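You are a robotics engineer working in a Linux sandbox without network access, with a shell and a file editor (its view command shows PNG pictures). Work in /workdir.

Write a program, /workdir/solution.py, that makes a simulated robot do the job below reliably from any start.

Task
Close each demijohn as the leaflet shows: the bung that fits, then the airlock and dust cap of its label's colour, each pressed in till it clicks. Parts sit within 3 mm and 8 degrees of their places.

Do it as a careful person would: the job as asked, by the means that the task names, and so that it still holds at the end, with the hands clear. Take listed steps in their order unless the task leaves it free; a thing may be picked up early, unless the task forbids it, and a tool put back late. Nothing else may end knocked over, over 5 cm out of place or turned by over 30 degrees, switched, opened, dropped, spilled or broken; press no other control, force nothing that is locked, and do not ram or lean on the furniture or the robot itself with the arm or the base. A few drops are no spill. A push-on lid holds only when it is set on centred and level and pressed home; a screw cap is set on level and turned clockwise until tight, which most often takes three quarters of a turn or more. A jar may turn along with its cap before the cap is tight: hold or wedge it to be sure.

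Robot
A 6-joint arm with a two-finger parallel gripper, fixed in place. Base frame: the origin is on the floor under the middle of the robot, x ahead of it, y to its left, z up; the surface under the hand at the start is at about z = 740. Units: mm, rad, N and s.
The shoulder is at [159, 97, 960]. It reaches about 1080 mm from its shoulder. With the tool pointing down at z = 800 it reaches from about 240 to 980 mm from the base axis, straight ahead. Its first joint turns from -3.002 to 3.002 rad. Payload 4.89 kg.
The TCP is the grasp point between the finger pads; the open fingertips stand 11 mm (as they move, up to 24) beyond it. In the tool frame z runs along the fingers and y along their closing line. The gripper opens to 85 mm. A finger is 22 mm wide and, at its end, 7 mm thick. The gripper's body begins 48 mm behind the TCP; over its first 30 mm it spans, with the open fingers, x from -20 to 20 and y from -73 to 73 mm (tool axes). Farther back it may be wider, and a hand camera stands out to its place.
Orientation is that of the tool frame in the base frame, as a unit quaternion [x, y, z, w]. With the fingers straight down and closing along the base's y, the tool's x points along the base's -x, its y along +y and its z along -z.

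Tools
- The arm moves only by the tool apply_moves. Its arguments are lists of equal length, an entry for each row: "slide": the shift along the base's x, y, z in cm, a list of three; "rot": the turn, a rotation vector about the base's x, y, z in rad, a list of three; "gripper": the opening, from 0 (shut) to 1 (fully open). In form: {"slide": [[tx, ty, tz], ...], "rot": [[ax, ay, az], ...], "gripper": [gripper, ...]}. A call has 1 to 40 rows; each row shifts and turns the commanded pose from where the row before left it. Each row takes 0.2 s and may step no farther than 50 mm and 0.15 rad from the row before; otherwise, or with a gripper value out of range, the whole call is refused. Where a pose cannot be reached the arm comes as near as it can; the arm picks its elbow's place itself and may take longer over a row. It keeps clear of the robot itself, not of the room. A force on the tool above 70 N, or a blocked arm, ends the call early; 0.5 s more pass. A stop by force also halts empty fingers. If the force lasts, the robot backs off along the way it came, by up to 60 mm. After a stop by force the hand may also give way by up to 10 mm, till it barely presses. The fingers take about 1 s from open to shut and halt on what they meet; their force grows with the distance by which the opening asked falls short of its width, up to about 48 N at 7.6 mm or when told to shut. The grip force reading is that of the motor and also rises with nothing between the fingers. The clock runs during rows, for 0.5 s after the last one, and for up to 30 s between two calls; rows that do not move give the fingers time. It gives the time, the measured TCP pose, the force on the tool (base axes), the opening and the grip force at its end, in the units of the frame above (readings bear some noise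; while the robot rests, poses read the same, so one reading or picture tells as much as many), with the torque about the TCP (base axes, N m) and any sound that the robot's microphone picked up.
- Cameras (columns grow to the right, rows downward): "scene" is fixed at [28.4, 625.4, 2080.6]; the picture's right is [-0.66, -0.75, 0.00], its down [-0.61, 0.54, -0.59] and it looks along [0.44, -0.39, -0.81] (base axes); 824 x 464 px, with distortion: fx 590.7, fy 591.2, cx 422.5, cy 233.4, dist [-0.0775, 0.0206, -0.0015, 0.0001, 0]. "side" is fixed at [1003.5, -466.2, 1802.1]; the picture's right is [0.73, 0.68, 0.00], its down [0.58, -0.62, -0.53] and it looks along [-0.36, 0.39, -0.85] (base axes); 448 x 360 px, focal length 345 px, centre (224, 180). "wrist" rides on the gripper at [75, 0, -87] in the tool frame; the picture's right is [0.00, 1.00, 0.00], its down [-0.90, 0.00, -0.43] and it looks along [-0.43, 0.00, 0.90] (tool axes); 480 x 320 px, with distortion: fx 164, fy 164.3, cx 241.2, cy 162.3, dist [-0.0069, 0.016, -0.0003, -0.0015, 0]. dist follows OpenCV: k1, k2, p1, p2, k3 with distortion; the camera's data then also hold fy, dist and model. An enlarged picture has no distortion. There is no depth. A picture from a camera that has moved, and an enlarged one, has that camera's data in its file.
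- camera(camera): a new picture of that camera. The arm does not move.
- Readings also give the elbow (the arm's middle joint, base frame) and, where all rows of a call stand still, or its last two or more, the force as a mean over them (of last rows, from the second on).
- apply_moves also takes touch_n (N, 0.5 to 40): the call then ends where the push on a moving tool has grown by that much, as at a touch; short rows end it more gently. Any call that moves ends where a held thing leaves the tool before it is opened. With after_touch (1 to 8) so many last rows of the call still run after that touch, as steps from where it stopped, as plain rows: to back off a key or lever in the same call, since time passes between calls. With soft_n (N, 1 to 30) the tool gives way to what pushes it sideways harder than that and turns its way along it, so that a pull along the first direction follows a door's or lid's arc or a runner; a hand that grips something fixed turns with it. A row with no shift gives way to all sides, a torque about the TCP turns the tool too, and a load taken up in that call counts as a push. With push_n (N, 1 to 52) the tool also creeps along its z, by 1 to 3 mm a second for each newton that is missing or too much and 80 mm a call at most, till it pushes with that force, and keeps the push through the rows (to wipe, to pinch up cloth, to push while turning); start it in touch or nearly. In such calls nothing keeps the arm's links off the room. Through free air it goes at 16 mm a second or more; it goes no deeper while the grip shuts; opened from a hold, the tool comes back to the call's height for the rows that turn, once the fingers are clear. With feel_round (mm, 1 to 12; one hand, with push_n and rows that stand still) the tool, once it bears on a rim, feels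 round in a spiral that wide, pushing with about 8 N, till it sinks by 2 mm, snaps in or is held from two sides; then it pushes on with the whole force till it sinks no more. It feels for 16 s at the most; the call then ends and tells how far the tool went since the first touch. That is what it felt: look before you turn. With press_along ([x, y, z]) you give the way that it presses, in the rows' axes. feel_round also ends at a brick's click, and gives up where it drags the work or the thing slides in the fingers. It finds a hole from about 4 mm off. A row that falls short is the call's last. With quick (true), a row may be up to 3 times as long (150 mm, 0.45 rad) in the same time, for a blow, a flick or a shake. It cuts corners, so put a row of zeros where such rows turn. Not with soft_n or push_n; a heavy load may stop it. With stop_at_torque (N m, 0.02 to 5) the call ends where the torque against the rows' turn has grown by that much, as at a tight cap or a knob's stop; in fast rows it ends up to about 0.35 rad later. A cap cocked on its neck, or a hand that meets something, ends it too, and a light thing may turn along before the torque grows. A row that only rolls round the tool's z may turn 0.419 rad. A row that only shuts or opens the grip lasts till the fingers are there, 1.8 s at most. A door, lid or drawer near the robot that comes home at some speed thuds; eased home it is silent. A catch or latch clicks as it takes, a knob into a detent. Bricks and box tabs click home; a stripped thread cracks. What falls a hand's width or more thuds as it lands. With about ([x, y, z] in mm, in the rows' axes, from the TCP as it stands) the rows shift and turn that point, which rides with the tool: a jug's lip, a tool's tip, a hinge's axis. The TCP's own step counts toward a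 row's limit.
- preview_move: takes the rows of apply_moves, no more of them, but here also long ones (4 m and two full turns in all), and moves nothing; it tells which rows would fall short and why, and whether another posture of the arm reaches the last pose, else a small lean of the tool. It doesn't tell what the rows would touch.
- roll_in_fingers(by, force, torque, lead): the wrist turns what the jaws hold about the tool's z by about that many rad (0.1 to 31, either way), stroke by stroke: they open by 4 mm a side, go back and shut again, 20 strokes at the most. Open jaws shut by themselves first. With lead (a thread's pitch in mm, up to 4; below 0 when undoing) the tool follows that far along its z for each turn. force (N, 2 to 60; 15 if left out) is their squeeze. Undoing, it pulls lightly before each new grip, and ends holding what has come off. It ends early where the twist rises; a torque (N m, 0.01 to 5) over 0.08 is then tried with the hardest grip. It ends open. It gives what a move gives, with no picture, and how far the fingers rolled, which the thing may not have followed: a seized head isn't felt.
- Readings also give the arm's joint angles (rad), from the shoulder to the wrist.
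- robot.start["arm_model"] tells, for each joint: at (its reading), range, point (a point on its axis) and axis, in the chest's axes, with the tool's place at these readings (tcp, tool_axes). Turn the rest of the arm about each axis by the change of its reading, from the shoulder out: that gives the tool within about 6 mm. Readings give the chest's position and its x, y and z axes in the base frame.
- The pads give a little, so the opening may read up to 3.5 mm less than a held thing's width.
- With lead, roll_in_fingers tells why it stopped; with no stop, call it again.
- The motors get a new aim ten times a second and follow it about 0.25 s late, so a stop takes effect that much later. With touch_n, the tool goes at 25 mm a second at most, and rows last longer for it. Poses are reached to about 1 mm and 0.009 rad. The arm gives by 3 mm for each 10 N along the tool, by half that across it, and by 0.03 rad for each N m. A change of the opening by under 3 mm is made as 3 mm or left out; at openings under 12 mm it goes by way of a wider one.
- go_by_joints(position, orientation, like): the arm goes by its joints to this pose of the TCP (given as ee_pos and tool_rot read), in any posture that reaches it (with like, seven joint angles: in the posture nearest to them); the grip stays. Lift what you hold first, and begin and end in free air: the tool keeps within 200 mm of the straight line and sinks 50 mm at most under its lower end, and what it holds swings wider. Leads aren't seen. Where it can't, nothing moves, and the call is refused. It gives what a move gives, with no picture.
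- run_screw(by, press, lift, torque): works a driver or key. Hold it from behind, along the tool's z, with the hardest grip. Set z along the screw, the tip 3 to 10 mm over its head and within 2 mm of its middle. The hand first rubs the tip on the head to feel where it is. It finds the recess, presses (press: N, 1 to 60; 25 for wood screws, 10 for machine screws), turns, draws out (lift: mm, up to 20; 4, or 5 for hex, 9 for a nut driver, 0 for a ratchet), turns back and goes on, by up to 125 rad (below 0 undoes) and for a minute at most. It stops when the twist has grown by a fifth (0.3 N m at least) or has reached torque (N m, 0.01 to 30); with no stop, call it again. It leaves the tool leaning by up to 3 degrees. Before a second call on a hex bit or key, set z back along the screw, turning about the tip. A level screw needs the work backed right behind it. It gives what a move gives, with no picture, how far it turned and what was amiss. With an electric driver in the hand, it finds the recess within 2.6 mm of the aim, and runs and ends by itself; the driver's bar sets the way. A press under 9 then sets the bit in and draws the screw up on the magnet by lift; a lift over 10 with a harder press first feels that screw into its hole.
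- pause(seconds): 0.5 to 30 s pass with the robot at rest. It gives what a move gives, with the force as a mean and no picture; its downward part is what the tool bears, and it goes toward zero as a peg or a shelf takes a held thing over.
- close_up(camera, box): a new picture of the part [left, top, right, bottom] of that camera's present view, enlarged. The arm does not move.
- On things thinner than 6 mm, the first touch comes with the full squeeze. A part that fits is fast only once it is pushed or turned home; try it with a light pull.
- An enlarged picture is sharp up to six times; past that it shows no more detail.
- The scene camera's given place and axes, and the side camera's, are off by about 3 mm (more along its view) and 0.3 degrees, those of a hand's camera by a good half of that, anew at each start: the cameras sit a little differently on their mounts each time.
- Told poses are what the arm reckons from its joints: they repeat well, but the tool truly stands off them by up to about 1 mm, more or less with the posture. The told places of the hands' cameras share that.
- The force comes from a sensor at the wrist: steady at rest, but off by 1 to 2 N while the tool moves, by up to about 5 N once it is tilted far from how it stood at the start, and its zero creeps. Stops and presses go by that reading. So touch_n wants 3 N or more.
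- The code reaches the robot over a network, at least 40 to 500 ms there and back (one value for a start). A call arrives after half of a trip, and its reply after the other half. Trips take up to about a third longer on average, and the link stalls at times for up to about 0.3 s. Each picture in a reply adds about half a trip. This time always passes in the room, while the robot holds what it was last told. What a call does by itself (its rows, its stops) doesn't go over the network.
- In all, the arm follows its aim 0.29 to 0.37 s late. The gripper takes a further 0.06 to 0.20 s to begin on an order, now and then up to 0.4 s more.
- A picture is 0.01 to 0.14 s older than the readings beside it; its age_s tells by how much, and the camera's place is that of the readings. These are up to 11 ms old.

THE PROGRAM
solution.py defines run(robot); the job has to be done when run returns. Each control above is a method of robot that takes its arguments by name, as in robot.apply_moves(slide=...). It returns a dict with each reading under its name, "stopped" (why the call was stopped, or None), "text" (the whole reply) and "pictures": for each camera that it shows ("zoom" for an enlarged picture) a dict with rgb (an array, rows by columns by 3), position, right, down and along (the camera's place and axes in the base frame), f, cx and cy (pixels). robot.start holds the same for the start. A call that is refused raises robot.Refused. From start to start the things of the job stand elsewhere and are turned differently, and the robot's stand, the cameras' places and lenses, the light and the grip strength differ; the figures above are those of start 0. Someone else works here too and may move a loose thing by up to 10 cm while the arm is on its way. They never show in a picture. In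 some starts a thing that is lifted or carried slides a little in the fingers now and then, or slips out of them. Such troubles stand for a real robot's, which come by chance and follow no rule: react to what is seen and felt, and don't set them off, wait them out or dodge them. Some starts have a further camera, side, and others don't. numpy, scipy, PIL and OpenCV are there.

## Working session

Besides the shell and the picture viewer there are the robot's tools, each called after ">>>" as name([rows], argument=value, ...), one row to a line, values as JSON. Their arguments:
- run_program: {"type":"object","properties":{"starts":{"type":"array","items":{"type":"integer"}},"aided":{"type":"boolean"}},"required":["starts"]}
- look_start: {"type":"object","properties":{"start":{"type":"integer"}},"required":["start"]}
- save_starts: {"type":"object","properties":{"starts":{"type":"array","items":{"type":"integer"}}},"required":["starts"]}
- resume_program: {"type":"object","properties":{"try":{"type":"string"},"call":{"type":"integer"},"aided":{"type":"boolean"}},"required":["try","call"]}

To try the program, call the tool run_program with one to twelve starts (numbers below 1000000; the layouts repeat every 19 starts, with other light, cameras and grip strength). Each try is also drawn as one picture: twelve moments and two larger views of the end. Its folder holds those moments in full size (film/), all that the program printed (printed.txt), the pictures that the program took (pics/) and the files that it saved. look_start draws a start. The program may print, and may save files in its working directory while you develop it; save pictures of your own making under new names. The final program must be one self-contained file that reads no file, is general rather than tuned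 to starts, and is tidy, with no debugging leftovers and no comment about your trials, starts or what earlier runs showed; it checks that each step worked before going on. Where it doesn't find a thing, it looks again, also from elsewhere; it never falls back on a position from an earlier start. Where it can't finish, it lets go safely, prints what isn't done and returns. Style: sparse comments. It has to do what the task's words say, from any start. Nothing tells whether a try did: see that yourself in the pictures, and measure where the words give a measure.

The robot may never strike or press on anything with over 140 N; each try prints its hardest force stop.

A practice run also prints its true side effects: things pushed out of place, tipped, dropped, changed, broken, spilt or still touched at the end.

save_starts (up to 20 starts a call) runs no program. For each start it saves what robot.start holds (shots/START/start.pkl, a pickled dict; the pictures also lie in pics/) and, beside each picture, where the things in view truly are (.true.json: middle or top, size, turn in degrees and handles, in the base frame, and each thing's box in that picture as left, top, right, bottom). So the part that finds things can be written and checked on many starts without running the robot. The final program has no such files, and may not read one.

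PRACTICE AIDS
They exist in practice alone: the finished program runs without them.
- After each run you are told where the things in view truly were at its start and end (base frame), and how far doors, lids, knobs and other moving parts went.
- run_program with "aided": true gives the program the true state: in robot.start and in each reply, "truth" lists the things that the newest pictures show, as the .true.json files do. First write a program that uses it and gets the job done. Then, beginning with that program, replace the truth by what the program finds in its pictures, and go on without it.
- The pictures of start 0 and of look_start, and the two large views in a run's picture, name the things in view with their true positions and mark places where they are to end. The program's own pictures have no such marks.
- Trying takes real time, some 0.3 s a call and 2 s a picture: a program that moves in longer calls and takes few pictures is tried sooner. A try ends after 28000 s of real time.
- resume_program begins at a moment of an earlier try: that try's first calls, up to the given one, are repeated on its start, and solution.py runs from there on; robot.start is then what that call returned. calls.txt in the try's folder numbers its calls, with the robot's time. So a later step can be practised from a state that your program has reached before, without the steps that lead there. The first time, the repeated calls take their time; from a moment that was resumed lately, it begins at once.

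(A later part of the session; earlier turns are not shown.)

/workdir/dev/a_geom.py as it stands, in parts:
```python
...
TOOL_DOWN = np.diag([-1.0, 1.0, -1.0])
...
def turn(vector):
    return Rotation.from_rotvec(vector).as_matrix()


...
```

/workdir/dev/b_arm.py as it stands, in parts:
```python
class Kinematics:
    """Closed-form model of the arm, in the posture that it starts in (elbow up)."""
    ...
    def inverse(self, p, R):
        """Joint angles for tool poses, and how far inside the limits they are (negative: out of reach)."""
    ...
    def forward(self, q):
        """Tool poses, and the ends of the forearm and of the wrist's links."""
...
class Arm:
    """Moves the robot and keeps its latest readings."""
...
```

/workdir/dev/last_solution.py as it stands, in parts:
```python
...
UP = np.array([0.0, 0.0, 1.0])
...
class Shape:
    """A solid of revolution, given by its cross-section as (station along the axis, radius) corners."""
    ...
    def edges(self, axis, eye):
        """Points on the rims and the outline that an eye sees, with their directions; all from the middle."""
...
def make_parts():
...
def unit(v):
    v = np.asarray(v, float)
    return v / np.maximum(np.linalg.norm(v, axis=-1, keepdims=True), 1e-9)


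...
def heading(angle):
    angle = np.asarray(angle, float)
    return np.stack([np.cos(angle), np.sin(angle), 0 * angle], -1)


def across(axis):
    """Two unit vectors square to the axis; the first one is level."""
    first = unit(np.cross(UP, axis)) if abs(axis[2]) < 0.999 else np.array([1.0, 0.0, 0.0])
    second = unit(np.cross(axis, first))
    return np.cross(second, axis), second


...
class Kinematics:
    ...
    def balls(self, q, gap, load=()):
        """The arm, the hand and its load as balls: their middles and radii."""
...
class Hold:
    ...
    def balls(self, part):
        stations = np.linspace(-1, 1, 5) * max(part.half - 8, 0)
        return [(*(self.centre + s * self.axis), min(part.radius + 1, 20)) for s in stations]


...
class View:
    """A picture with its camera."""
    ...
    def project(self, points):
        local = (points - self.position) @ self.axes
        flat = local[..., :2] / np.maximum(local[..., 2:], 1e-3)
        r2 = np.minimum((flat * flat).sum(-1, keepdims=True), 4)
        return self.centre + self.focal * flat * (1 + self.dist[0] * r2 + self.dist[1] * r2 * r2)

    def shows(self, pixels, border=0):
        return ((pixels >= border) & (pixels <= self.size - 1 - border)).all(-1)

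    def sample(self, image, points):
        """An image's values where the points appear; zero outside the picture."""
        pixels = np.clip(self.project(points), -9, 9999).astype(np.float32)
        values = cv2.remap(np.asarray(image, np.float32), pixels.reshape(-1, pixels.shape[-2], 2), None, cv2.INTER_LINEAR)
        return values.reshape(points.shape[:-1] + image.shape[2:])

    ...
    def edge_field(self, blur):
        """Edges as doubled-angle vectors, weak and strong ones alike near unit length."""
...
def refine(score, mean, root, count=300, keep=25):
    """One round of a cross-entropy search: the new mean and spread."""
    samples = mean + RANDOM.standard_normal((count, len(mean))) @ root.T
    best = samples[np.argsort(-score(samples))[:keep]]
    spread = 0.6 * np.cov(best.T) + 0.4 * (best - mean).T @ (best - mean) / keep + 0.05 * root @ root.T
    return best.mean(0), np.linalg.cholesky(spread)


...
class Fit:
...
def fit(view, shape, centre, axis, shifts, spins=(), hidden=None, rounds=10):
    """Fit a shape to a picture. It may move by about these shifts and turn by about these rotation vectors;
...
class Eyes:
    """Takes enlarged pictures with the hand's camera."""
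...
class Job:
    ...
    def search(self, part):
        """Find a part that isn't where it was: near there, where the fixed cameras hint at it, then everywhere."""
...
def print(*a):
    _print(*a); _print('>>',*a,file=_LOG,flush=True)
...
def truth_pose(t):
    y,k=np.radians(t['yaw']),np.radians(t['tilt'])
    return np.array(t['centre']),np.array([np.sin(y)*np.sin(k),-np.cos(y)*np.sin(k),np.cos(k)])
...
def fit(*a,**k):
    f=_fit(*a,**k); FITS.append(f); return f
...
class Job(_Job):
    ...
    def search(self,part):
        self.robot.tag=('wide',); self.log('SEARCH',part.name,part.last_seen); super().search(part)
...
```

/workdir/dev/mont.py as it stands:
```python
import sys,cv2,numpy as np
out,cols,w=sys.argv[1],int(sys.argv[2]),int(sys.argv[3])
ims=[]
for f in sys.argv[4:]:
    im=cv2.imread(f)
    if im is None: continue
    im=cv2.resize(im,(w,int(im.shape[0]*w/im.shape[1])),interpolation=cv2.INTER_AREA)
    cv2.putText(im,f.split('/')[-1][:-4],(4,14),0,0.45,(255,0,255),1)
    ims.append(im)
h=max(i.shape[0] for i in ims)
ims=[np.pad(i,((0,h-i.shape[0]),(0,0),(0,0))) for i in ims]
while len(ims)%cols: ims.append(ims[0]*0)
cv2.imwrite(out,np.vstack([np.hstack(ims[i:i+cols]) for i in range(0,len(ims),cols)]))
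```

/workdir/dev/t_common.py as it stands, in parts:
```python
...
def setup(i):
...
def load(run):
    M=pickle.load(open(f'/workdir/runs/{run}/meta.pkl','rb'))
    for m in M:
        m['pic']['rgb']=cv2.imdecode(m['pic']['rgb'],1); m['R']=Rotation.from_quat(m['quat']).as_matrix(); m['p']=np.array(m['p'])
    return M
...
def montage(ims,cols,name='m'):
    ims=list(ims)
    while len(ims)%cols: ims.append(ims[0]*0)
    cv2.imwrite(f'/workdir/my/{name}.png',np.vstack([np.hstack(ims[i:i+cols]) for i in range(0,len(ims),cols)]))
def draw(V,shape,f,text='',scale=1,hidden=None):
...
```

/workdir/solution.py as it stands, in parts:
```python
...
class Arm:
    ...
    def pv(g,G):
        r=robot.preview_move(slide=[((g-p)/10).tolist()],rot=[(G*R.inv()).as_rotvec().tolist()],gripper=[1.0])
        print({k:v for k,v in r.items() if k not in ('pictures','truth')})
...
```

>>> resume_program(try="009_start14", call=200, aided=true)

```text
start 14: the program ran to its end; ended at 455 s after 5 calls; force stops 0; side effects: none; picture: runs/010_start14/film.png
truly, at the start (base frame, mm): rubber bung middle [544.0, -672.0, 755.0], turned -20.0 degrees; cork bung middle [672.0, -353.0, 755.0], turned -142.0 degrees; silicone bung middle [596.0, -225.0, 755.0], turned 50.0 degrees; red airlock middle [469.0, -903.0, 756.0], turned 162.0 degrees; yellow airlock middle [275.0, -557.0, 756.0], turned -45.0 degrees; blue airlock middle [150.0, -849.0, 756.0], turned -134.0 degrees; red dust cap middle [646.0, -559.0, 747.0], turned -126.0 degrees; yellow dust cap middle [345.0, -485.0, 747.0], turned -47.0 degrees; blue dust cap middle [433.0, -422.0, 747.0], turned -3.0 degrees
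truly, at the end (base frame, mm): rubber bung middle [545.0, -509.0, 936.0], turned 120.0 degrees; cork bung middle [456.0, -597.0, 936.0], turned 177.0 degrees; silicone bung middle [368.0, -686.0, 936.0], turned 12.0 degrees; red airlock middle [75.0, -537.0, 756.0], turned -178.0 degrees; yellow airlock middle [456.0, -597.0, 966.0], turned 19.0 degrees; blue airlock middle [368.0, -686.0, 966.0], turned 10.0 degrees; red dust cap middle [598.0, -97.0, 747.0], turned 104.0 degrees; yellow dust cap middle [345.0, -485.0, 747.0], turned -47.0 degrees; blue dust cap middle [433.0, -422.0, 747.0], turned -3.0 degrees; airlock block middle [216.0, -795.0, 752.0], turned -135.0 degrees; demijohn carrier middle [456.0, -597.0, 838.0], turned -135.0 degrees
es': [[1.0, 0.0, 0.0], [0.0, 1.0, 0.0], [0.0, 0.0, 1.0]], 'arm_model': {'at': [-1.55352, -0.23597, 0.0, 1.66295, 1.42908, 1.57167, -1.55474], 'range': [[-2.96706, 2.96706], [-1.65806, 1.95477], [0.0, 0.0], [0.03491, 2.86234], [-1.15192, 4.76475], [-2.96706, 2.96706], [-3.05433, 3.05433]], 'point': [[60.0, 0.0, 0.0], [198.0, 2.4, 0.0], [198.0, 2.4, 0.0], [65.3, 99.5, 413.2], [72.0, -288.4, 469.4], [199.0, -286.2, 469.4], [200.6, -386.4, 369.6]], 'axis': [[0.0, 0.0, 1.0], [0.9998, 0.0174, 0.0], [0.0, 0.0, 0.0], [0.9998, 0.0174, 0.0], [-0.9998, -0.0174, 0.0], [-0.0174, 0.9998, -0.0021], [-0.0008, -0.0021, -1.0]], 'slides': [False, False, False, False, False, False, False], 'tcp': [200.5, -386.7, 227.6], 'tool_axes': [[-1.0, -0.0014, 0.0008], [-0.0014, 1.0, -0.0021], [-0.0008, -0.0021, -1.0]]}}
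{'stopped': None, 'text': "would fall short: row 1 (row 1: the arm would meet the robot's body; short by 91.0 mm and 0.244 rad; no clear posture reaches the last pose from here; it does with the tool turned by [-0.192, 0.157, -0.087] rad about the base axes)", 'would fall short': "row 1 (row 1: the arm would meet the robot's body; short by 91.0 mm and 0.244 rad; no clear posture reaches the last pose from here; it does with the tool turned by [-0.192, 0.157, -0.087] rad about the base axes)"}
{'stopped': None, 'text': 'every row is in reach', 'every row is in reach': ''}
{'stopped': None, 'text': "would fall short: row 1 (row 1: the arm would meet the robot's body; short by 24.0 mm and 0.244 rad; another posture of the arm reaches the last pose)", 'would fall short': "row 1 (row 1: the arm would meet the robot's body; short by 24.0 mm and 0.244 rad; another posture of the arm reaches the last pose)"}
{'stopped': None, 'text': "would fall short: row 1 (row 1: the arm would meet the robot's body; short by 10.0 mm and 0.0 rad; another posture of the arm reaches the last pose)", 'would fall short': "row 1 (row 1: the arm would meet the robot's body; short by 10.0 mm and 0.0 rad; another posture of the arm reaches the last pose)"}
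time: 455.1
ee_pos: [93.0, -499.7, 904.1]
tool_rot: [0.765, -0.583, 0.172, 0.215]
force: [1.4, 1.5, 1.2]
mean force: [1.42, 1.31, 1.28]
ft_torque: [-0.08, 0.15, -0.07]
finger_gap: 84.7
finger_force: 0.1
joint angles: [-1.859, 0.099, 0.0, 2.447, 3.082, 1.407, 2.628]
elbow: [55.0, -41.8, 1383.0]
joints allow a turn about the tool's z of: [0.0, -5.585]
chest position: [-0.0, -0.1, 960.1]
chest axes: [[1.0, 0.0, 0.0], [0.0, 1.0, 0.0], [0.0, 0.0, 1.0]]
```

```bash
cd /workdir; ls runs/009_start14/film runs/010_start14/film | head -40; python3 dev/mont.py my/m.png 2 640 runs/010_start14/film/$(ls runs/010_start14/film | head -1) shots/14/pics/000_scene.png shots/0/pics/000_side.png shots/0/pics/000_scene.png shots/5/pics/000_scene.png shots/18/pics/000_scene.png
```

```text
runs/009_start14/film:
00_0s.png
01_36s.png
02_74s.png
03_89s.png
04_118s.png
05_155s.png
06_197s.png
07_252s.png
08_315s.png
09_372s.png
10_466s.png
11_567s.png

runs/010_start14/film:
00_0s.png
01_29s.png
02_67s.png
03_89s.png
04_108s.png
05_144s.png
06_175s.png
07_220s.png
08_267s.png
09_315s.png
10_393s.png
11_455s.png
```

View /workdir/my/m.png

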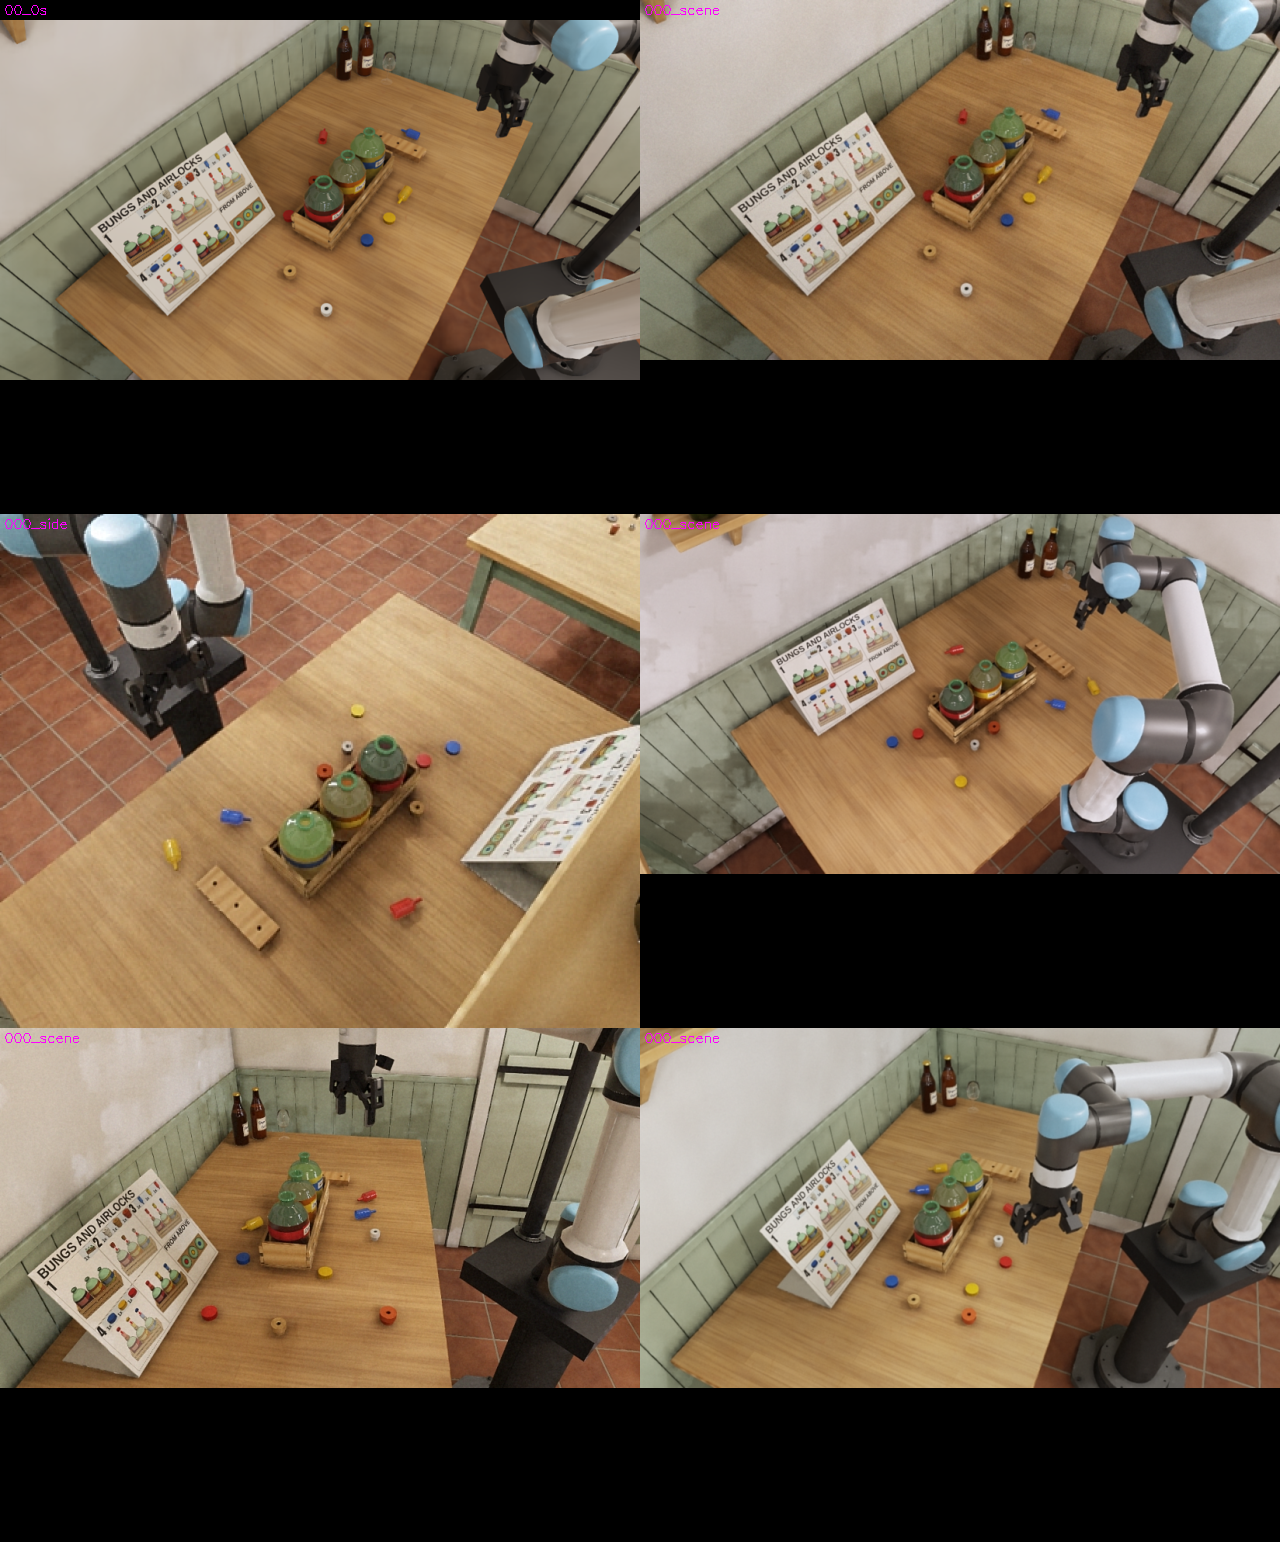

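```bash
cd /workdir/dev; cat > t_s2.py <<'E'
from t_common import *
def ray(V,px):
    f=(np.array(px)-V.centre)/V.focal; u=f.copy()
    for _ in range(10): r2=u@u; u=f/(1+V.dist[0]*r2+V.dist[1]*r2*r2)
    return V.position,unit(V.axes@np.r_[u,1])
def S(i,c): return View(pickle.load(open(f'/workdir/shots/{i}/start.pkl','rb'))['pictures'][c])
k=824/640
rs=[ray(S(0,'scene'),((1197-640)*k,(828-514)*k)),ray(S(0,'side'),(100*.7,(668-514)*.7)),ray(S(14,'scene'),((1215-640)*k,250*k)),ray(S(5,'scene'),(532*k,(1236-1028)*k))]
A=sum(np.eye(3)-np.outer(d,d) for p,d in rs); b=sum((np.eye(3)-np.outer(d,d))@p for p,d in rs); x=np.linalg.solve(A,b); print(x,[np.linalg.norm(np.cross(x-p,d)) for p,d in rs])
ims=[]
for i,c in [(0,'scene'),(0,'side'),(14,'scene'),(5,'scene'),(9,'scene'),(11,'scene'),(13,'scene'),(24,'scene'),(33,'scene')]:
    V=S(i,c); im=(V.rgb[...,::-1]*255).astype(np.uint8).copy()
    for z in range(0,900,50):
        for p in V.project(x+z*UP+25*heading(np.arange(12)*.5236)): cv2.circle(im,tuple(np.round(p).astype(int).tolist()),1,(255,0,255),-1)
    ims.append(cv2.resize(im,(600,338)))
montage(ims,3)
s,K,*_=setup(14)
q=np.array([-1.859, 0.099, 2.447, 3.082, 1.407, 2.628]); m,r=K.balls(q,85); d=np.linalg.norm((m-x)[:,:2],axis=1); print(d.min(),m[d.argmin()],r[d.argmin()])
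E
python3 t_s2.py
```

```text
[ -81.34 -169.73  800.6 ] [np.float64(7.267020635009537), np.float64(9.487073381174826), np.float64(5.062103942484153), np.float64(12.16057013469992)]
93.37163741086204 [ -28.85 -246.95 1058.5 ] 40.0
```

View /workdir/my/m.png

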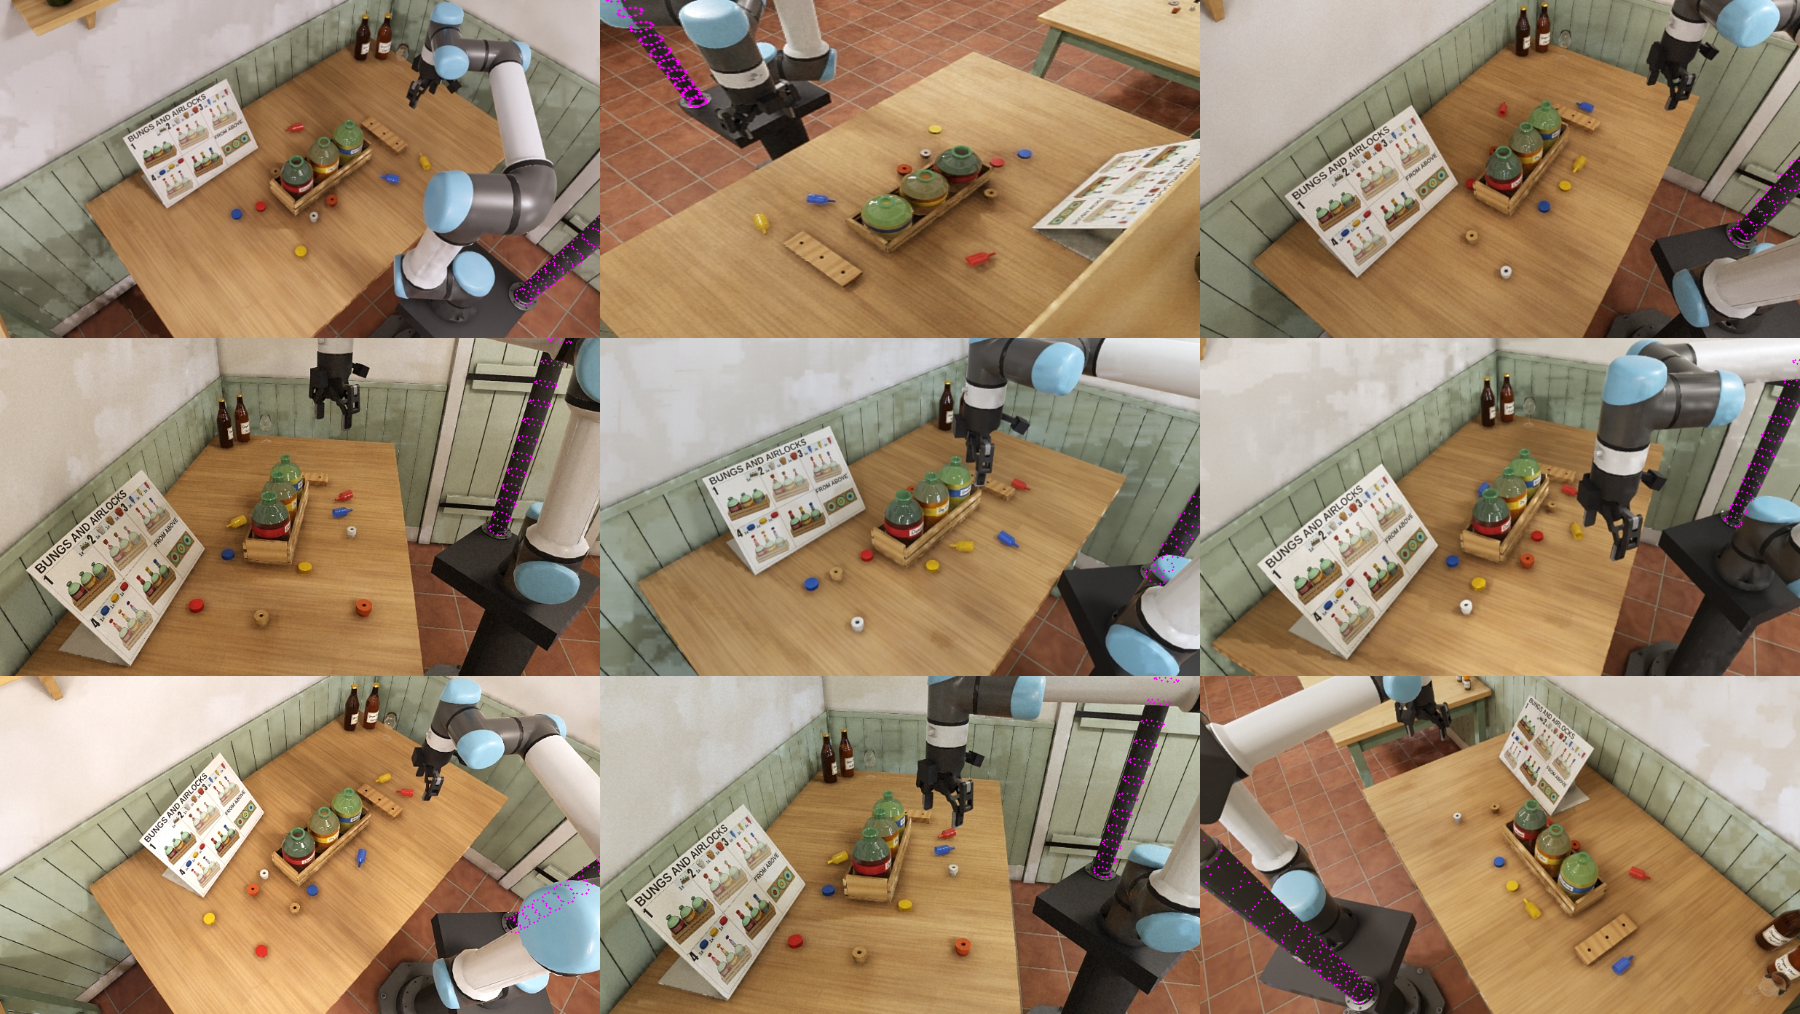

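```bash
cd /workdir; cat dev/a_geom.py dev/b_arm.py > solution.py; cat >> solution.py <<'E'
import pickle
def run(robot):
    s=robot.start; K=Kinematics(s); arm=Arm(robot,K); q0=arm.joints; out=[]
    rng=np.random.default_rng(1)
    while len(out)<500:
        b=rng.uniform(-2.0,1.5); r=rng.uniform(300,800)
        p=K.base*[1,1,0]+r*heading(b)+rng.uniform(760,1250)*UP
        R=turn(rng.uniform(0,1.15)*heading(rng.uniform(0,6.3)))@turn(rng.uniform(0,6.3)*UP)@TOOL_DOWN
        q,m=K.inverse(p,R)
        if m<=0: continue
        Q=np.linspace(q0,q,31); P,RR,_=K.forward(Q); RR=Rotation.from_matrix(RR)
        try: t=robot.preview_move(slide=(np.diff(P,axis=0)/10).tolist(),rot=(RR[1:]*RR[:-1].inv()).as_rotvec().tolist(),gripper=[1.0]*30)['text']
        except robot.Refused as e: t='refused '+str(e)
        out.append((Q,t))
    pickle.dump(out,open('pv.pkl','wb'))
E
```

```text
(no output)
```

>>> run_program(starts=[14], aided=true)

```text
start 14: the program ran to its end; ended at 48 s after 500 calls; force stops 0; side effects: none; picture: runs/011_start14/film.png
truly, at the start (base frame, mm): rubber bung middle [544.0, -672.0, 755.0], turned -20.0 degrees; cork bung middle [672.0, -353.0, 755.0], turned -142.0 degrees; silicone bung middle [596.0, -225.0, 755.0], turned 50.0 degrees; red airlock middle [469.0, -903.0, 756.0], turned 162.0 degrees; yellow airlock middle [275.0, -557.0, 756.0], turned -45.0 degrees; blue airlock middle [150.0, -849.0, 756.0], turned -134.0 degrees; red dust cap middle [646.0, -559.0, 747.0], turned -126.0 degrees; yellow dust cap middle [345.0, -485.0, 747.0], turned -47.0 degrees; blue dust cap middle [433.0, -422.0, 747.0], turned -3.0 degrees
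truly, at the end (base frame, mm): rubber bung middle [544.0, -672.0, 755.0], turned -20.0 degrees; cork bung middle [672.0, -353.0, 755.0], turned -142.0 degrees; silicone bung middle [596.0, -225.0, 755.0], turned 50.0 degrees; red airlock middle [469.0, -903.0, 756.0], turned 162.0 degrees; yellow airlock middle [275.0, -557.0, 756.0], turned -45.0 degrees; blue airlock middle [150.0, -849.0, 756.0], turned -134.0 degrees; red dust cap middle [646.0, -559.0, 747.0], turned -126.0 degrees; yellow dust cap middle [345.0, -485.0, 747.0], turned -47.0 degrees; blue dust cap middle [433.0, -422.0, 747.0], turned -3.0 degrees
```

```bash
cd /workdir/dev; cat > t_s3.py <<'E'
from t_common import *
import re,collections
s,K,*_=setup(14)
D=pickle.load(open('../runs/011_start14/pv.pkl','rb'))
x=np.array([-81.3,-169.7])
C=collections.Counter(); okmin=[]
for Q,t in D:
    m,r=K.balls(Q,85); d=(np.linalg.norm(m[...,:2]-x,axis=-1)-r)
    if t.startswith('every'): C['ok']+=1; okmin.append(d.min()); continue
    g=re.search(r'row (\d+): ([^;]*);',t)
    if not g: print(t[:200]); continue
    k=int(g.group(1)); C[g.group(2)]+=1
    print(k,g.group(2),Q[k],'mast %.0f (prev %.0f)'%(d[k].min(),d[k-1].min()),m[k][d[k].argmin()])
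print(C,np.sort(okmin)[:20])
E
python3 t_s3.py
```

```text
24 the arm would meet the robot's body [-2.02  0.1   1.76  1.87  1.51 -1.29] mast 22 (prev 26) [ -22.37 -188.49 1334.83]
23 the arm would meet the robot's body [-1.86 -0.3   1.95  1.1   1.22  1.46] mast 54 (prev 57) [   7.15 -202.41 1339.38]
23 the arm would meet the robot's body [-2.02  0.19  1.89  2.08  0.93  0.71] mast 21 (prev 25) [ -25.02 -192.44 1304.72]
26 the arm would meet the robot's body [ 1.11 -0.27  1.91  1.93  2.11 -2.43] mast 69 (prev 67) [   2.19  -99.62 1369.27]
23 the arm would meet the robot's body [-1.96 -0.14  1.87  1.48  1.33 -0.1 ] mast 34 (prev 38) [ -16.18 -204.66 1337.07]
22 the arm would meet the robot's body [-1.93  0.3   1.68  2.54  1.19  0.01] mast 40 (prev 43) [  -7.62 -199.87 1328.73]
27 the arm would meet the robot's body [ 0.78  0.96  2.59  4.29  2.34 -1.49] mast 374 (prev 389) [208.27 125.68 842.94]
17 the arm would meet the robot's body [-1.88 -0.17  2.1   1.85  1.61 -1.89] mast 49 (prev 53) [   2.37 -200.79 1274.  ]
18 the arm would meet the robot's body [-1.9   0.04  1.31  0.86  1.46 -2.14] mast 46 (prev 49) [   2.27 -189.08 1425.97]
22 the arm would meet the robot's body [-2.02  0.18  2.27  2.69  1.16 -2.56] mast 20 (prev 25) [ -29.21 -200.41 1205.21]
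15 the arm would meet the robot's body [-1.88 -0.2   2.19  2.29  1.63 -1.54] mast 50 (prev 55) [   4.25 -198.63 1247.85]
24 the arm would meet the robot's body [-1.91 -0.14  2.05  2.12  1.23  0.65] mast 45 (prev 48) [  -0.25 -194.65 1287.5 ]
28 the arm would meet the robot's body [-2.01  0.08  2.22  2.59  1.05  0.17] mast 23 (prev 27) [ -24.37 -197.38 1220.89]
28 the arm would meet the robot's body [-0.46  0.54  1.1   1.73  2.57  1.06] mast 310 (prev 297) [ 259.52  -90.94 1324.25]
29 the arm would meet the robot's body [ 0.61 -0.49  2.22  2.41  1.79 -1.92] mast 26 (prev 42) [-109.07 -109.56 1334.4 ]
14 the arm would meet the robot's body [-1.88 -0.35  1.9   1.98  1.58 -1.47] mast 40 (prev 47) [ -28.71 -230.56 1365.36]
15 the arm would meet the robot's body [-2.03  0.03  1.51  1.23  1.25 -1.79] mast 18 (prev 25) [ -30.62 -198.89 1390.36]
18 the arm would meet the robot's body [-1.88 -0.35  2.05  1.82  1.7  -0.92] mast 39 (prev 45) [ -27.69 -228.38 1308.09]
20 the arm would meet the robot's body [-1.97  0.26  1.72  2.09  1.34 -1.96] mast 30 (prev 35) [ -16.8  -198.01 1326.65]
9 the arm would meet the robot's body [-1.87 -0.32  1.82  1.38  1.31 -1.15] mast 48 (prev 58) [ -31.23 -242.46 1388.96]
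28 the arm would meet the robot's body [-1.1   0.85  1.15  1.69  2.6  -2.46] mast 273 (prev 261) [ 210.18 -283.31 1239.2 ]
22 the arm would meet the robot's body [-1.99 -0.02  2.12  2.08  0.87  0.72] mast 28 (prev 32) [ -22.   -202.51 1252.49]
26 the arm would meet the robot's body [-2.02 -0.04  1.77  1.7   1.58 -0.07] mast 21 (prev 24) [ -30.05 -202.3  1347.71]
22 the arm would meet the robot's body [-2.02  0.16  2.14  1.61  1.13  1.43] mast 21 (prev 26) [ -29.02 -201.96 1242.21]
24 the arm would meet the robot's body [-1.96  0.28  1.7   2.02  1.78  0.68] mast 34 (prev 37) [ -10.47 -190.39 1331.62]
11 the arm would meet the robot's body [-1.86 -0.27  2.02  1.89  1.51 -0.24] mast 54 (prev 59) [   9.51 -192.91 1311.32]
17 the arm would meet the robot's body [-1.86 -0.26  2.06  1.68  1.37 -0.93] mast 54 (prev 57) [   8.72 -195.06 1299.05]
20 the arm would meet the robot's body [-1.88 -0.32  2.22  1.98  1.58 -0.12] mast 37 (prev 42) [ -25.62 -222.5  1234.27]
28 the arm would meet the robot's body [-1.93  0.45  1.33  1.42  1.65 -2.54] mast 40 (prev 43) [  -5.2  -193.71 1338.4 ]
30 the arm would meet the robot's body [ 0.62 -0.41  1.95  1.5   1.63  2.98] mast 37 (prev 48) [ -81.68  -93.18 1349.88]
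16 the arm would meet the robot's body [-2.01 -0.1   1.77  1.31  1.51 -1.89] mast 22 (prev 28) [ -26.97 -199.64 1357.92]
21 the arm would meet the robot's body [-1.92 -0.03  2.22  2.05  1.72 -0.13] mast 43 (prev 46) [  -1.51 -191.95 1232.18]
23 the arm would meet the robot's body [-1.89 -0.42  2.03  1.58  1.6   0.93] mast 26 (prev 30) [ -22.84 -201.3  1332.18]
23 the arm would meet the robot's body [-1.97  0.24  1.26  1.34  1.52 -2.57] mast 31 (prev 35) [ -15.72 -197.09 1381.94]
18 the arm would meet the robot's body [-2.03  0.1   1.54  1.47  1.13 -0.53] mast 19 (prev 24) [ -26.1  -189.83 1372.14]
21 the arm would meet the robot's body [-1.94  0.33  2.05  2.68  1.31 -1.68] mast 39 (prev 42) [  -6.04 -192.86 1293.72]
23 the arm would meet the robot's body [-1.93  0.3   0.98  1.26  1.36 -0.03] mast 40 (prev 43) [  -9.45 -205.55 1391.76]
28 the arm would meet the robot's body [ 0.22 -0.08  1.86  1.69  2.59 -2.39] mast 159 (prev 160) [  24.6    -1.   1383.67]
18 the arm would meet the robot's body [-1.91  0.35  1.25  1.45  1.61 -2.23] mast 44 (prev 48) [  -0.27 -191.36 1358.3 ]
15 the arm would meet the robot's body [-1.88 -0.2   1.57  1.14  1.56  0.5 ] mast 51 (prev 55) [   3.41 -202.91 1434.17]
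23 the arm would meet the robot's body [-1.93  0.32  2.05  2.9   1.08  0.46] mast 41 (prev 44) [  -7.42 -202.19 1282.76]
16 the arm would meet the robot's body [-1.75 -0.34  1.65  1.3   1.58  0.06] mast 64 (prev 68) [   1.89 -232.13 1459.89]
24 the arm would meet the robot's body [-1.87  0.11  2.46  2.36  1.14 -2.59] mast 50 (prev 56) [ -29.51 -243.32 1051.67]
28 the arm would meet the robot's body [-2.    0.21  1.88  2.22  1.48 -0.35] mast 24 (prev 27) [ -25.8  -201.87 1300.54]
20 the arm would meet the robot's body [-1.9   0.36  1.35  1.62  1.38  0.85] mast 46 (prev 50) [  -0.16 -197.21 1349.38]
27 the arm would meet the robot's body [-1.96  0.55  1.68  2.29  1.42 -0.98] mast 34 (prev 37) [ -18.21 -209.1  1321.85]
16 the arm would meet the robot's body [-2.01  0.08  1.36  1.07  1.07 -0.11] mast 24 (prev 29) [ -26.55 -202.25 1407.41]
18 the arm would meet the robot's body [-2.02 -0.1   1.79  1.56  1.09 -1.28] mast 21 (prev 26) [ -28.39 -200.06 1350.18]
30 the arm would meet the robot's body [-2.13 -0.91  2.79  2.56  1.51  0.93] mast 113 (prev 118) [  43.95 -232.12 1088.17]
23 the arm would meet the robot's body [-1.82 -0.29  1.64  1.34  1.55 -0.61] mast 62 (prev 65) [ -19.27 -250.4  1451.07]
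9 the arm would meet the robot's body [-1.86 -0.3   1.96  1.7   1.47 -0.57] mast 53 (prev 60) [   6.22 -201.98 1335.92]
30 the arm would meet the robot's body [-1.43  0.25  2.19  2.22  2.58  0.68] mast 131 (prev 130) [  88.79 -150.78 1314.99]
18 the arm would meet the robot's body [-1.9  -0.08  2.23  2.19  1.48 -2.27] mast 46 (prev 50) [   1.8  -192.15 1230.17]
22 the arm would meet the robot's body [-2.01  0.09  1.79  1.94  1.47 -2.54] mast 22 (prev 26) [ -26.94 -199.55 1326.09]
18 the arm would meet the robot's body [-1.9   0.32  0.95  1.01  1.4  -1.78] mast 45 (prev 49) [   0.08 -194.07 1386.84]
15 the arm would meet the robot's body [-2.02  0.08  1.87  1.78  1.29 -1.19] mast 20 (prev 27) [ -24.58 -190.71 1314.53]
21 the arm would meet the robot's body [-1.89 -0.21  1.67  0.81  1.02  0.9 ] mast 49 (prev 52) [   2.27 -199.16 1408.66]
25 the arm would meet the robot's body [-1.84 -0.13  1.49  1.07  2.01 -1.79] mast 58 (prev 60) [  13.31 -194.05 1436.59]
15 the arm would meet the robot's body [-1.89 -0.2   1.79  1.66  1.5   0.19] mast 48 (prev 52) [  -1.31 -205.29 1371.12]
20 the arm would meet the robot's body [-1.93  0.28  1.57  1.86  1.43  0.41] mast 41 (prev 45) [  -5.99 -198.18 1342.22]
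27 the arm would meet the robot's body [-2.01  0.06  1.89  1.57  1.72 -2.46] mast 24 (prev 27) [ -24.64 -198.96 1309.57]
19 the arm would meet the robot's body [-1.87 -0.36  2.03  1.67  1.57 -2.12] mast 38 (prev 43) [ -26.01 -225.01 1319.59]
30 the arm would meet the robot's body [-2.01  0.1   1.63  1.71  1.39  0.11] mast 22 (prev 25) [ -23.79 -192.52 1356.17]
12 the arm would meet the robot's body [-1.87 -0.33  1.86  1.35  1.39 -1.57] mast 47 (prev 54) [ -29.88 -239.61 1377.22]
13 the arm would meet the robot's body [-1.83 -0.37  1.72  1.42  1.54 -0.1 ] mast 43 (prev 49) [ -12.41 -215.61 1444.39]
Counter({'ok': 435, "the arm would meet the robot's body": 65}) [30.54 37.84 37.96 40.82 41.72 44.82 47.2  47.3  48.4  52.14 52.4  53.   53.92 56.8  56.97 58.8  59.25 60.5  60.68 62.1 ]
```

```bash
cd /workdir/dev; cp last_solution.py ../solution.py
cat > t_c1.py <<'E'
from t_common import *
parts={p.name:p for p in make_parts()}
def view(m):
    V=View(m['pic']); V.position=V.position-m['R']@m['err']; return V
M=load('009_start14'); ims=[]
for i in (27,28,31,32,35,36,44,45,40,43,46,25):
    m=M[i]; V=view(m); n=m['tag'][1]; p=parts[n]; c,a=truth_pose(m['truth'][n])
    f=fit(V,p.shape,c,UP,np.diag([1.5,1.5,1.5]))
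    ims.append(draw(V,p.shape,None,f'{i} {n}'))
montage(ims,3)
E
python3 t_c1.py
```

```text
(no output)
```

View /workdir/my/m.png

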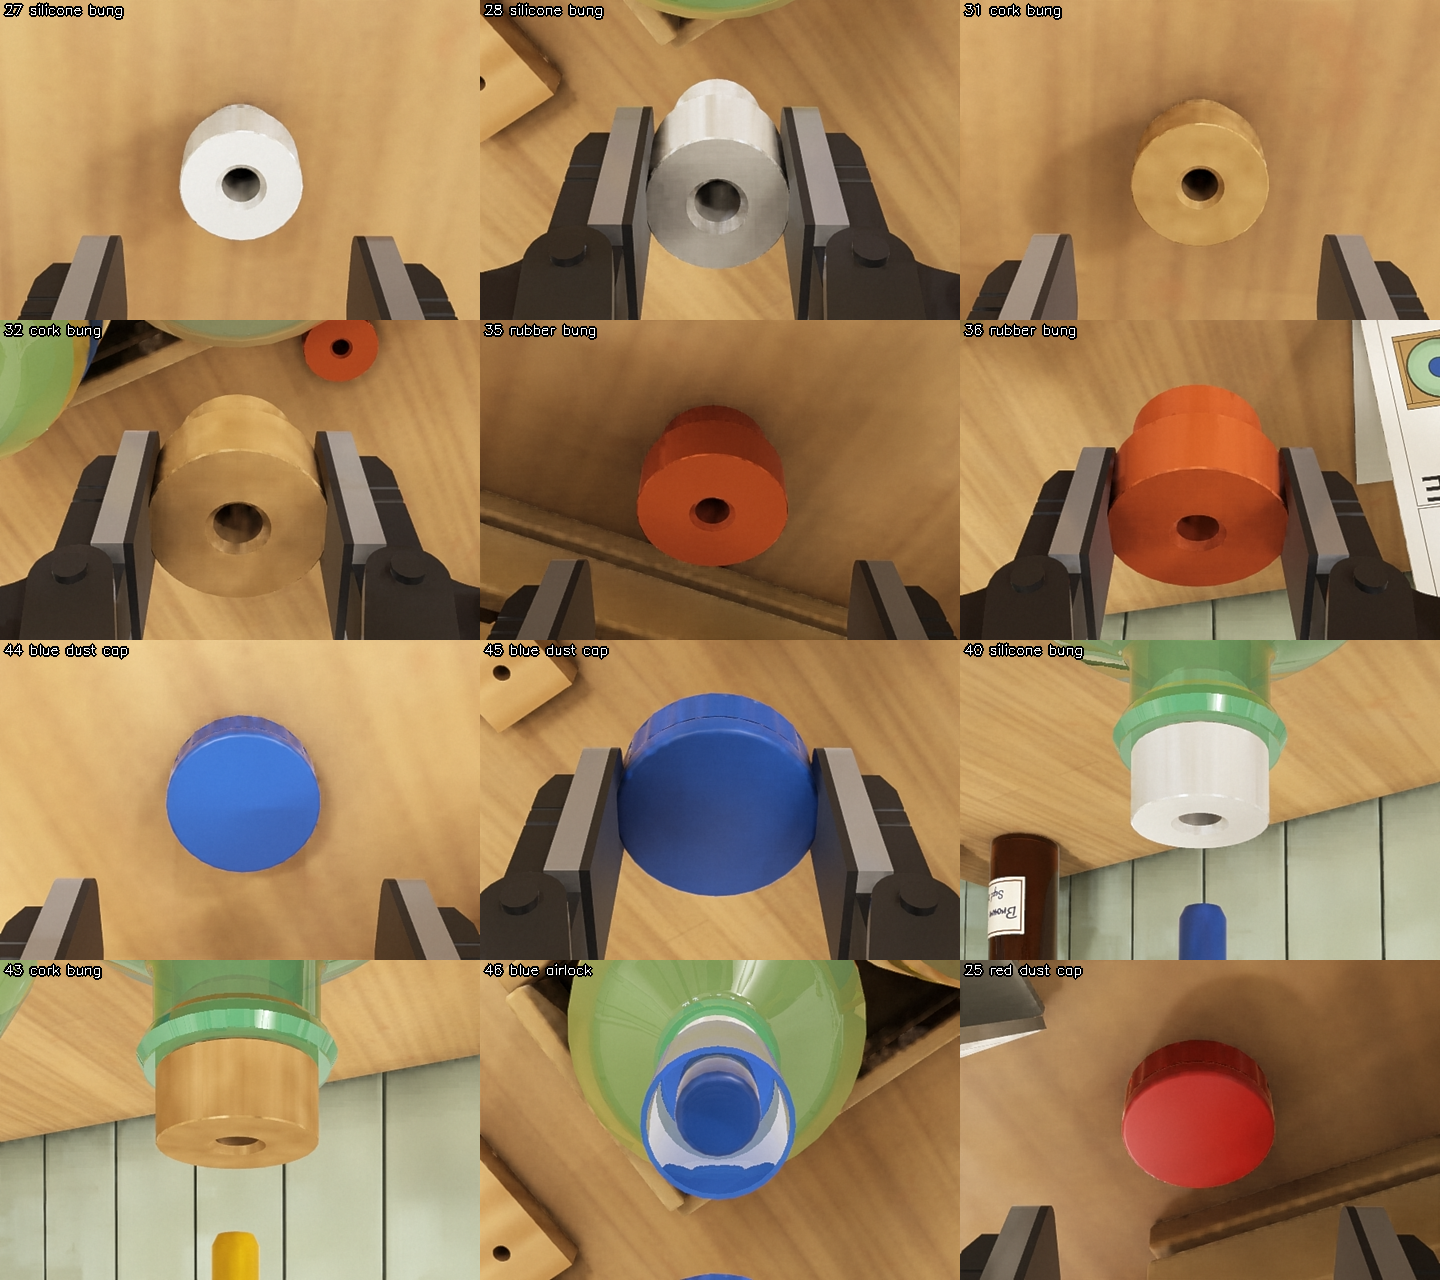

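```bash
cd /workdir/dev; cat >> t_common.py <<'E'
import types
def view(m):
    V=View(m['pic']); V.position=V.position-m['R']@m['err']; return V
def hider(m):
    e=Eyes.__new__(Eyes); e.arm=types.SimpleNamespace(p=m['p'],R=m['R'],gap=m['gap']); e.mount=m['R'].T@(np.array(m['pic']['position'])-m['p']); e.error=m['err']; return e.behind_hand
E
cat > t_c2.py <<'E'
from t_common import *
from scipy.optimize import minimize
name=sys.argv[1]
def bung(x): return ((-15,x[6]),(-15,x[2]),(x[3],x[1]),(x[4],x[1]),(x[4],x[0]),(15,x[0]),(15,x[5]),(x[7],x[6]))
def cap(x): return ((-7,16.5),(-7,x[0]),(x[1],x[0]),(7,x[2]),(7,0),(2,0),(2,16.5))
X0={'rubber bung':[19.75,15.8,14.3,-12,1,6,4.5,12],'cork bung':[17.25,13,11.5,-12,1,6,4.5,12],'silicone bung':[14.5,10.5,9,-12,1,6,4.5,12],'cap':[18.75,6,17.75]}[name]
mk=cap if name=='cap' else bung
items=[]
for run in ('009_start14','009_start16'):
    for i,m in enumerate(load(run)):
        if m['tag'][0] in('locate','hold','mouth') and isinstance(m['tag'][1],str) and m['tag'][1].endswith(name) and m['tag'][1] in m['truth']:
            c,a=truth_pose(m['truth'][m['tag'][1]]); V=view(m)
            if not V.shows(V.project(c)): continue
            h=hider(m)
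            if m['tag'][0]=='mouth': h=(lambda h0,z:lambda P:(P[:,2]<z)|h0(P))(h,c[2]+0.5)
            col={'cap':m['tag'][1].split()[0],'rubber bung':'orange','cork bung':'tan','silicone bung':'white'}[name]
            if m['tag'][0]=='hold': a=m['R']@m['tag'][3]; a=UP if a[2]>0.998 else a
            else: a=UP
            if m['tag'][0]=='hold' and m['truth'][m['tag'][1]]['tilt']>0: continue
            f=fit(V,Shape(mk(X0),col),c,UP,np.diag([1.5,1.5,1.5]),hidden=h)
            items.append(dict(V=V,c=f.centre,t=c+[0,0,m['table']-740],h=h,tag=(run,i,m['tag'][0])))
def prep(S,it,c):
    V=it['V']; P,T=S.edges(UP,V.position-c); k=V.shows(V.project(P+c),2)&~it['h'](P+c); P,T=P[k],T[k]
    run=unit(V.project(c+P+.1*T)-V.project(c+P)); return P,np.c_[run[:,1]**2-run[:,0]**2,-2*run[:,0]*run[:,1]]
def total(x,keep=False):
    S=Shape(mk(x),'x'); tot=0
    for it in items:
        P,N=prep(S,it,it['c']); V=it['V']; E=V.edge_field(1.2); d=unit(it['c']-V.position); B=np.vstack([*[0.12*v for v in across(d)],0.7*d])
        def sc(s): 
            c=it['c']+s@B
            return (V.sample(E,c[:,None]+P)*N).sum(-1).mean(1)-0.008*(c[:,2]-it['t'][2])**2
        mean,root=np.zeros(3),np.eye(3)*1.5
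        for _ in range(4): mean,root=refine(sc,mean,root,120,12)
        s=sc(mean[None])[0]; tot+=s
        if keep: it['c']=it['c']+mean@B; it['s']=s
    return tot/len(items)
x=np.array(X0,float); best=total(x,True); print(name,len(items),best)
for rnd in range(3):
    for k in range(len(x)):
        ds=np.array([-1.2,-.8,-.5,-.25,0,.25,.5,.8,1.2])*(1 if rnd<2 else .4)*(2 if k in(3,7) and name!='cap' else 1)
        sc=[total(x+d*np.eye(len(x))[k]) for d in ds]; x[k]+=ds[int(np.argmax(sc))]; best=total(x,True)
    print(x,best,flush=True)
for it in items: print(it['tag'],it['c']-it['t'],'%.2f'%it['s'])
S=Shape(mk(x),'x'); montage([draw(it['V'],S,Fit(it['c'],UP,it['s'],0,0),hidden=it['h']) for it in items[:6]],3,'c_'+name.split()[0])
E
(python3 t_c2.py 'rubber bung' > /tmp/a1; python3 t_c2.py 'cap' >/tmp/a4) & (python3 t_c2.py 'cork bung' >/tmp/a2;  python3 t_c2.py 'silicone bung' >/tmp/a3); wait; cat /tmp/a[1-4]
```

```text
rubber bung 5 0.42890154472436864
[ 19.5   16.05  14.8  -12.5    0.2    6.     3.7   11.5 ] 0.48448521795664623
[ 19.5   16.05  14.8  -12.5    0.2    6.     3.45  11.5 ] 0.48513302410155745
[ 19.7   16.05  15.12 -13.14   0.1    6.1    3.55  11.5 ] 0.49347392189242323
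('009_start14', 35, 'locate') [ 0.99 -0.38 -0.07] 0.52
('009_start14', 36, 'hold') [ 1.59 -1.78 -1.81] 0.42
('009_start16', 40, 'locate') [-1.47  0.43  0.62] 0.53
('009_start16', 41, 'hold') [-0.15  1.2  -1.52] 0.38
('009_start16', 67, 'mouth') [-0.16  1.2   0.26] 0.62
cork bung 7 0.40271647910723163
[ 17.    13.25  12.   -12.     0.5    6.     3.7   12.  ] 0.45949338930809935
[ 17.    13.5   12.25 -12.     0.25   6.25   3.7   11.5 ] 0.4696723500041911
[ 17.    13.5   12.25 -12.     0.15   6.15   3.6   11.7 ] 0.47440802705409946
('009_start14', 31, 'locate') [-0.23 -0.24  0.34] 0.51
('009_start14', 32, 'hold') [ 0.59 -0.43 -0.11] 0.45
('009_start14', 43, 'mouth') [ 0.66 -0.83  0.33] 0.53
('009_start16', 25, 'locate') [0.54 0.28 0.77] 0.45
('009_start16', 26, 'hold') [ 1.13 -0.12 -0.64] 0.47
('009_start16', 49, 'locate') [-0.33 -0.01  0.29] 0.40
('009_start16', 78, 'mouth') [0.25 0.98 0.27] 0.51
silicone bung 7 0.4552648154650969
[ 14.25  10.75   9.5  -11.5    0.5    6.     3.7   12.  ] 0.505121651297376
[ 14.5   11.     9.75 -11.5    0.5    6.     3.7   12.  ] 0.511587752259931
[ 14.4   11.1    9.65 -11.3    0.5    6.     3.8   12.  ] 0.5150316254446653
('009_start14', 27, 'locate') [-0.29  0.25  1.08] 0.64
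('009_start14', 28, 'hold') [ 0.74 -0.48 -0.8 ] 0.43
('009_start14', 40, 'mouth') [0.07 1.23 0.92] 0.57
('009_start16', 37, 'locate') [-1.48  1.05  0.7 ] 0.57
('009_start16', 38, 'hold') [ 1.57  0.32 -1.58] 0.34
('009_start16', 56, 'mouth') [-1.26  1.35  0.7 ] 0.56
('009_start16', 58, 'mouth') [-1.23  1.41  1.05] 0.50
cap 11 0.5496773006639969
[18.5   6.25 18.25] 0.5952290625654136
[18.75  6.25 18.25] 0.6186018116078608
[18.85  6.25 18.35] 0.6235602588489312
('009_start14', 25, 'locate') [ 0.14 -0.25 -0.2 ] 0.62
('009_start14', 26, 'hold') [ 0.69 -1.   -0.51] 0.58
('009_start14', 44, 'locate') [ 0.32 -0.4  -0.29] 0.70
('009_start14', 45, 'hold') [-0.02 -1.23 -0.85] 0.64
('009_start14', 47, 'locate') [-0.28 -1.08 -0.31] 0.64
('009_start14', 48, 'hold') [-0.06 -0.74 -0.58] 0.60
('009_start16', 79, 'locate') [-1.25  1.04 -0.51] 0.67
('009_start16', 82, 'locate') [ 0.04  1.26 -0.54] 0.62
('009_start16', 83, 'hold') [-0.34  1.22 -0.25] 0.56
('009_start16', 85, 'locate') [-0.04  1.53  0.56] 0.63
('009_start16', 86, 'hold') [-0.43  0.56 -0.3 ] 0.60
```

```bash
cd /workdir; python3 -c "
import cv2,numpy as np
cv2.imwrite('my/m.png',np.vstack([cv2.imread(f'my/c_{n}.png') for n in ('rubber','cork')]+[cv2.imread('my/c_cap.png')[:320]]))"
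```

```text
(no output)
```

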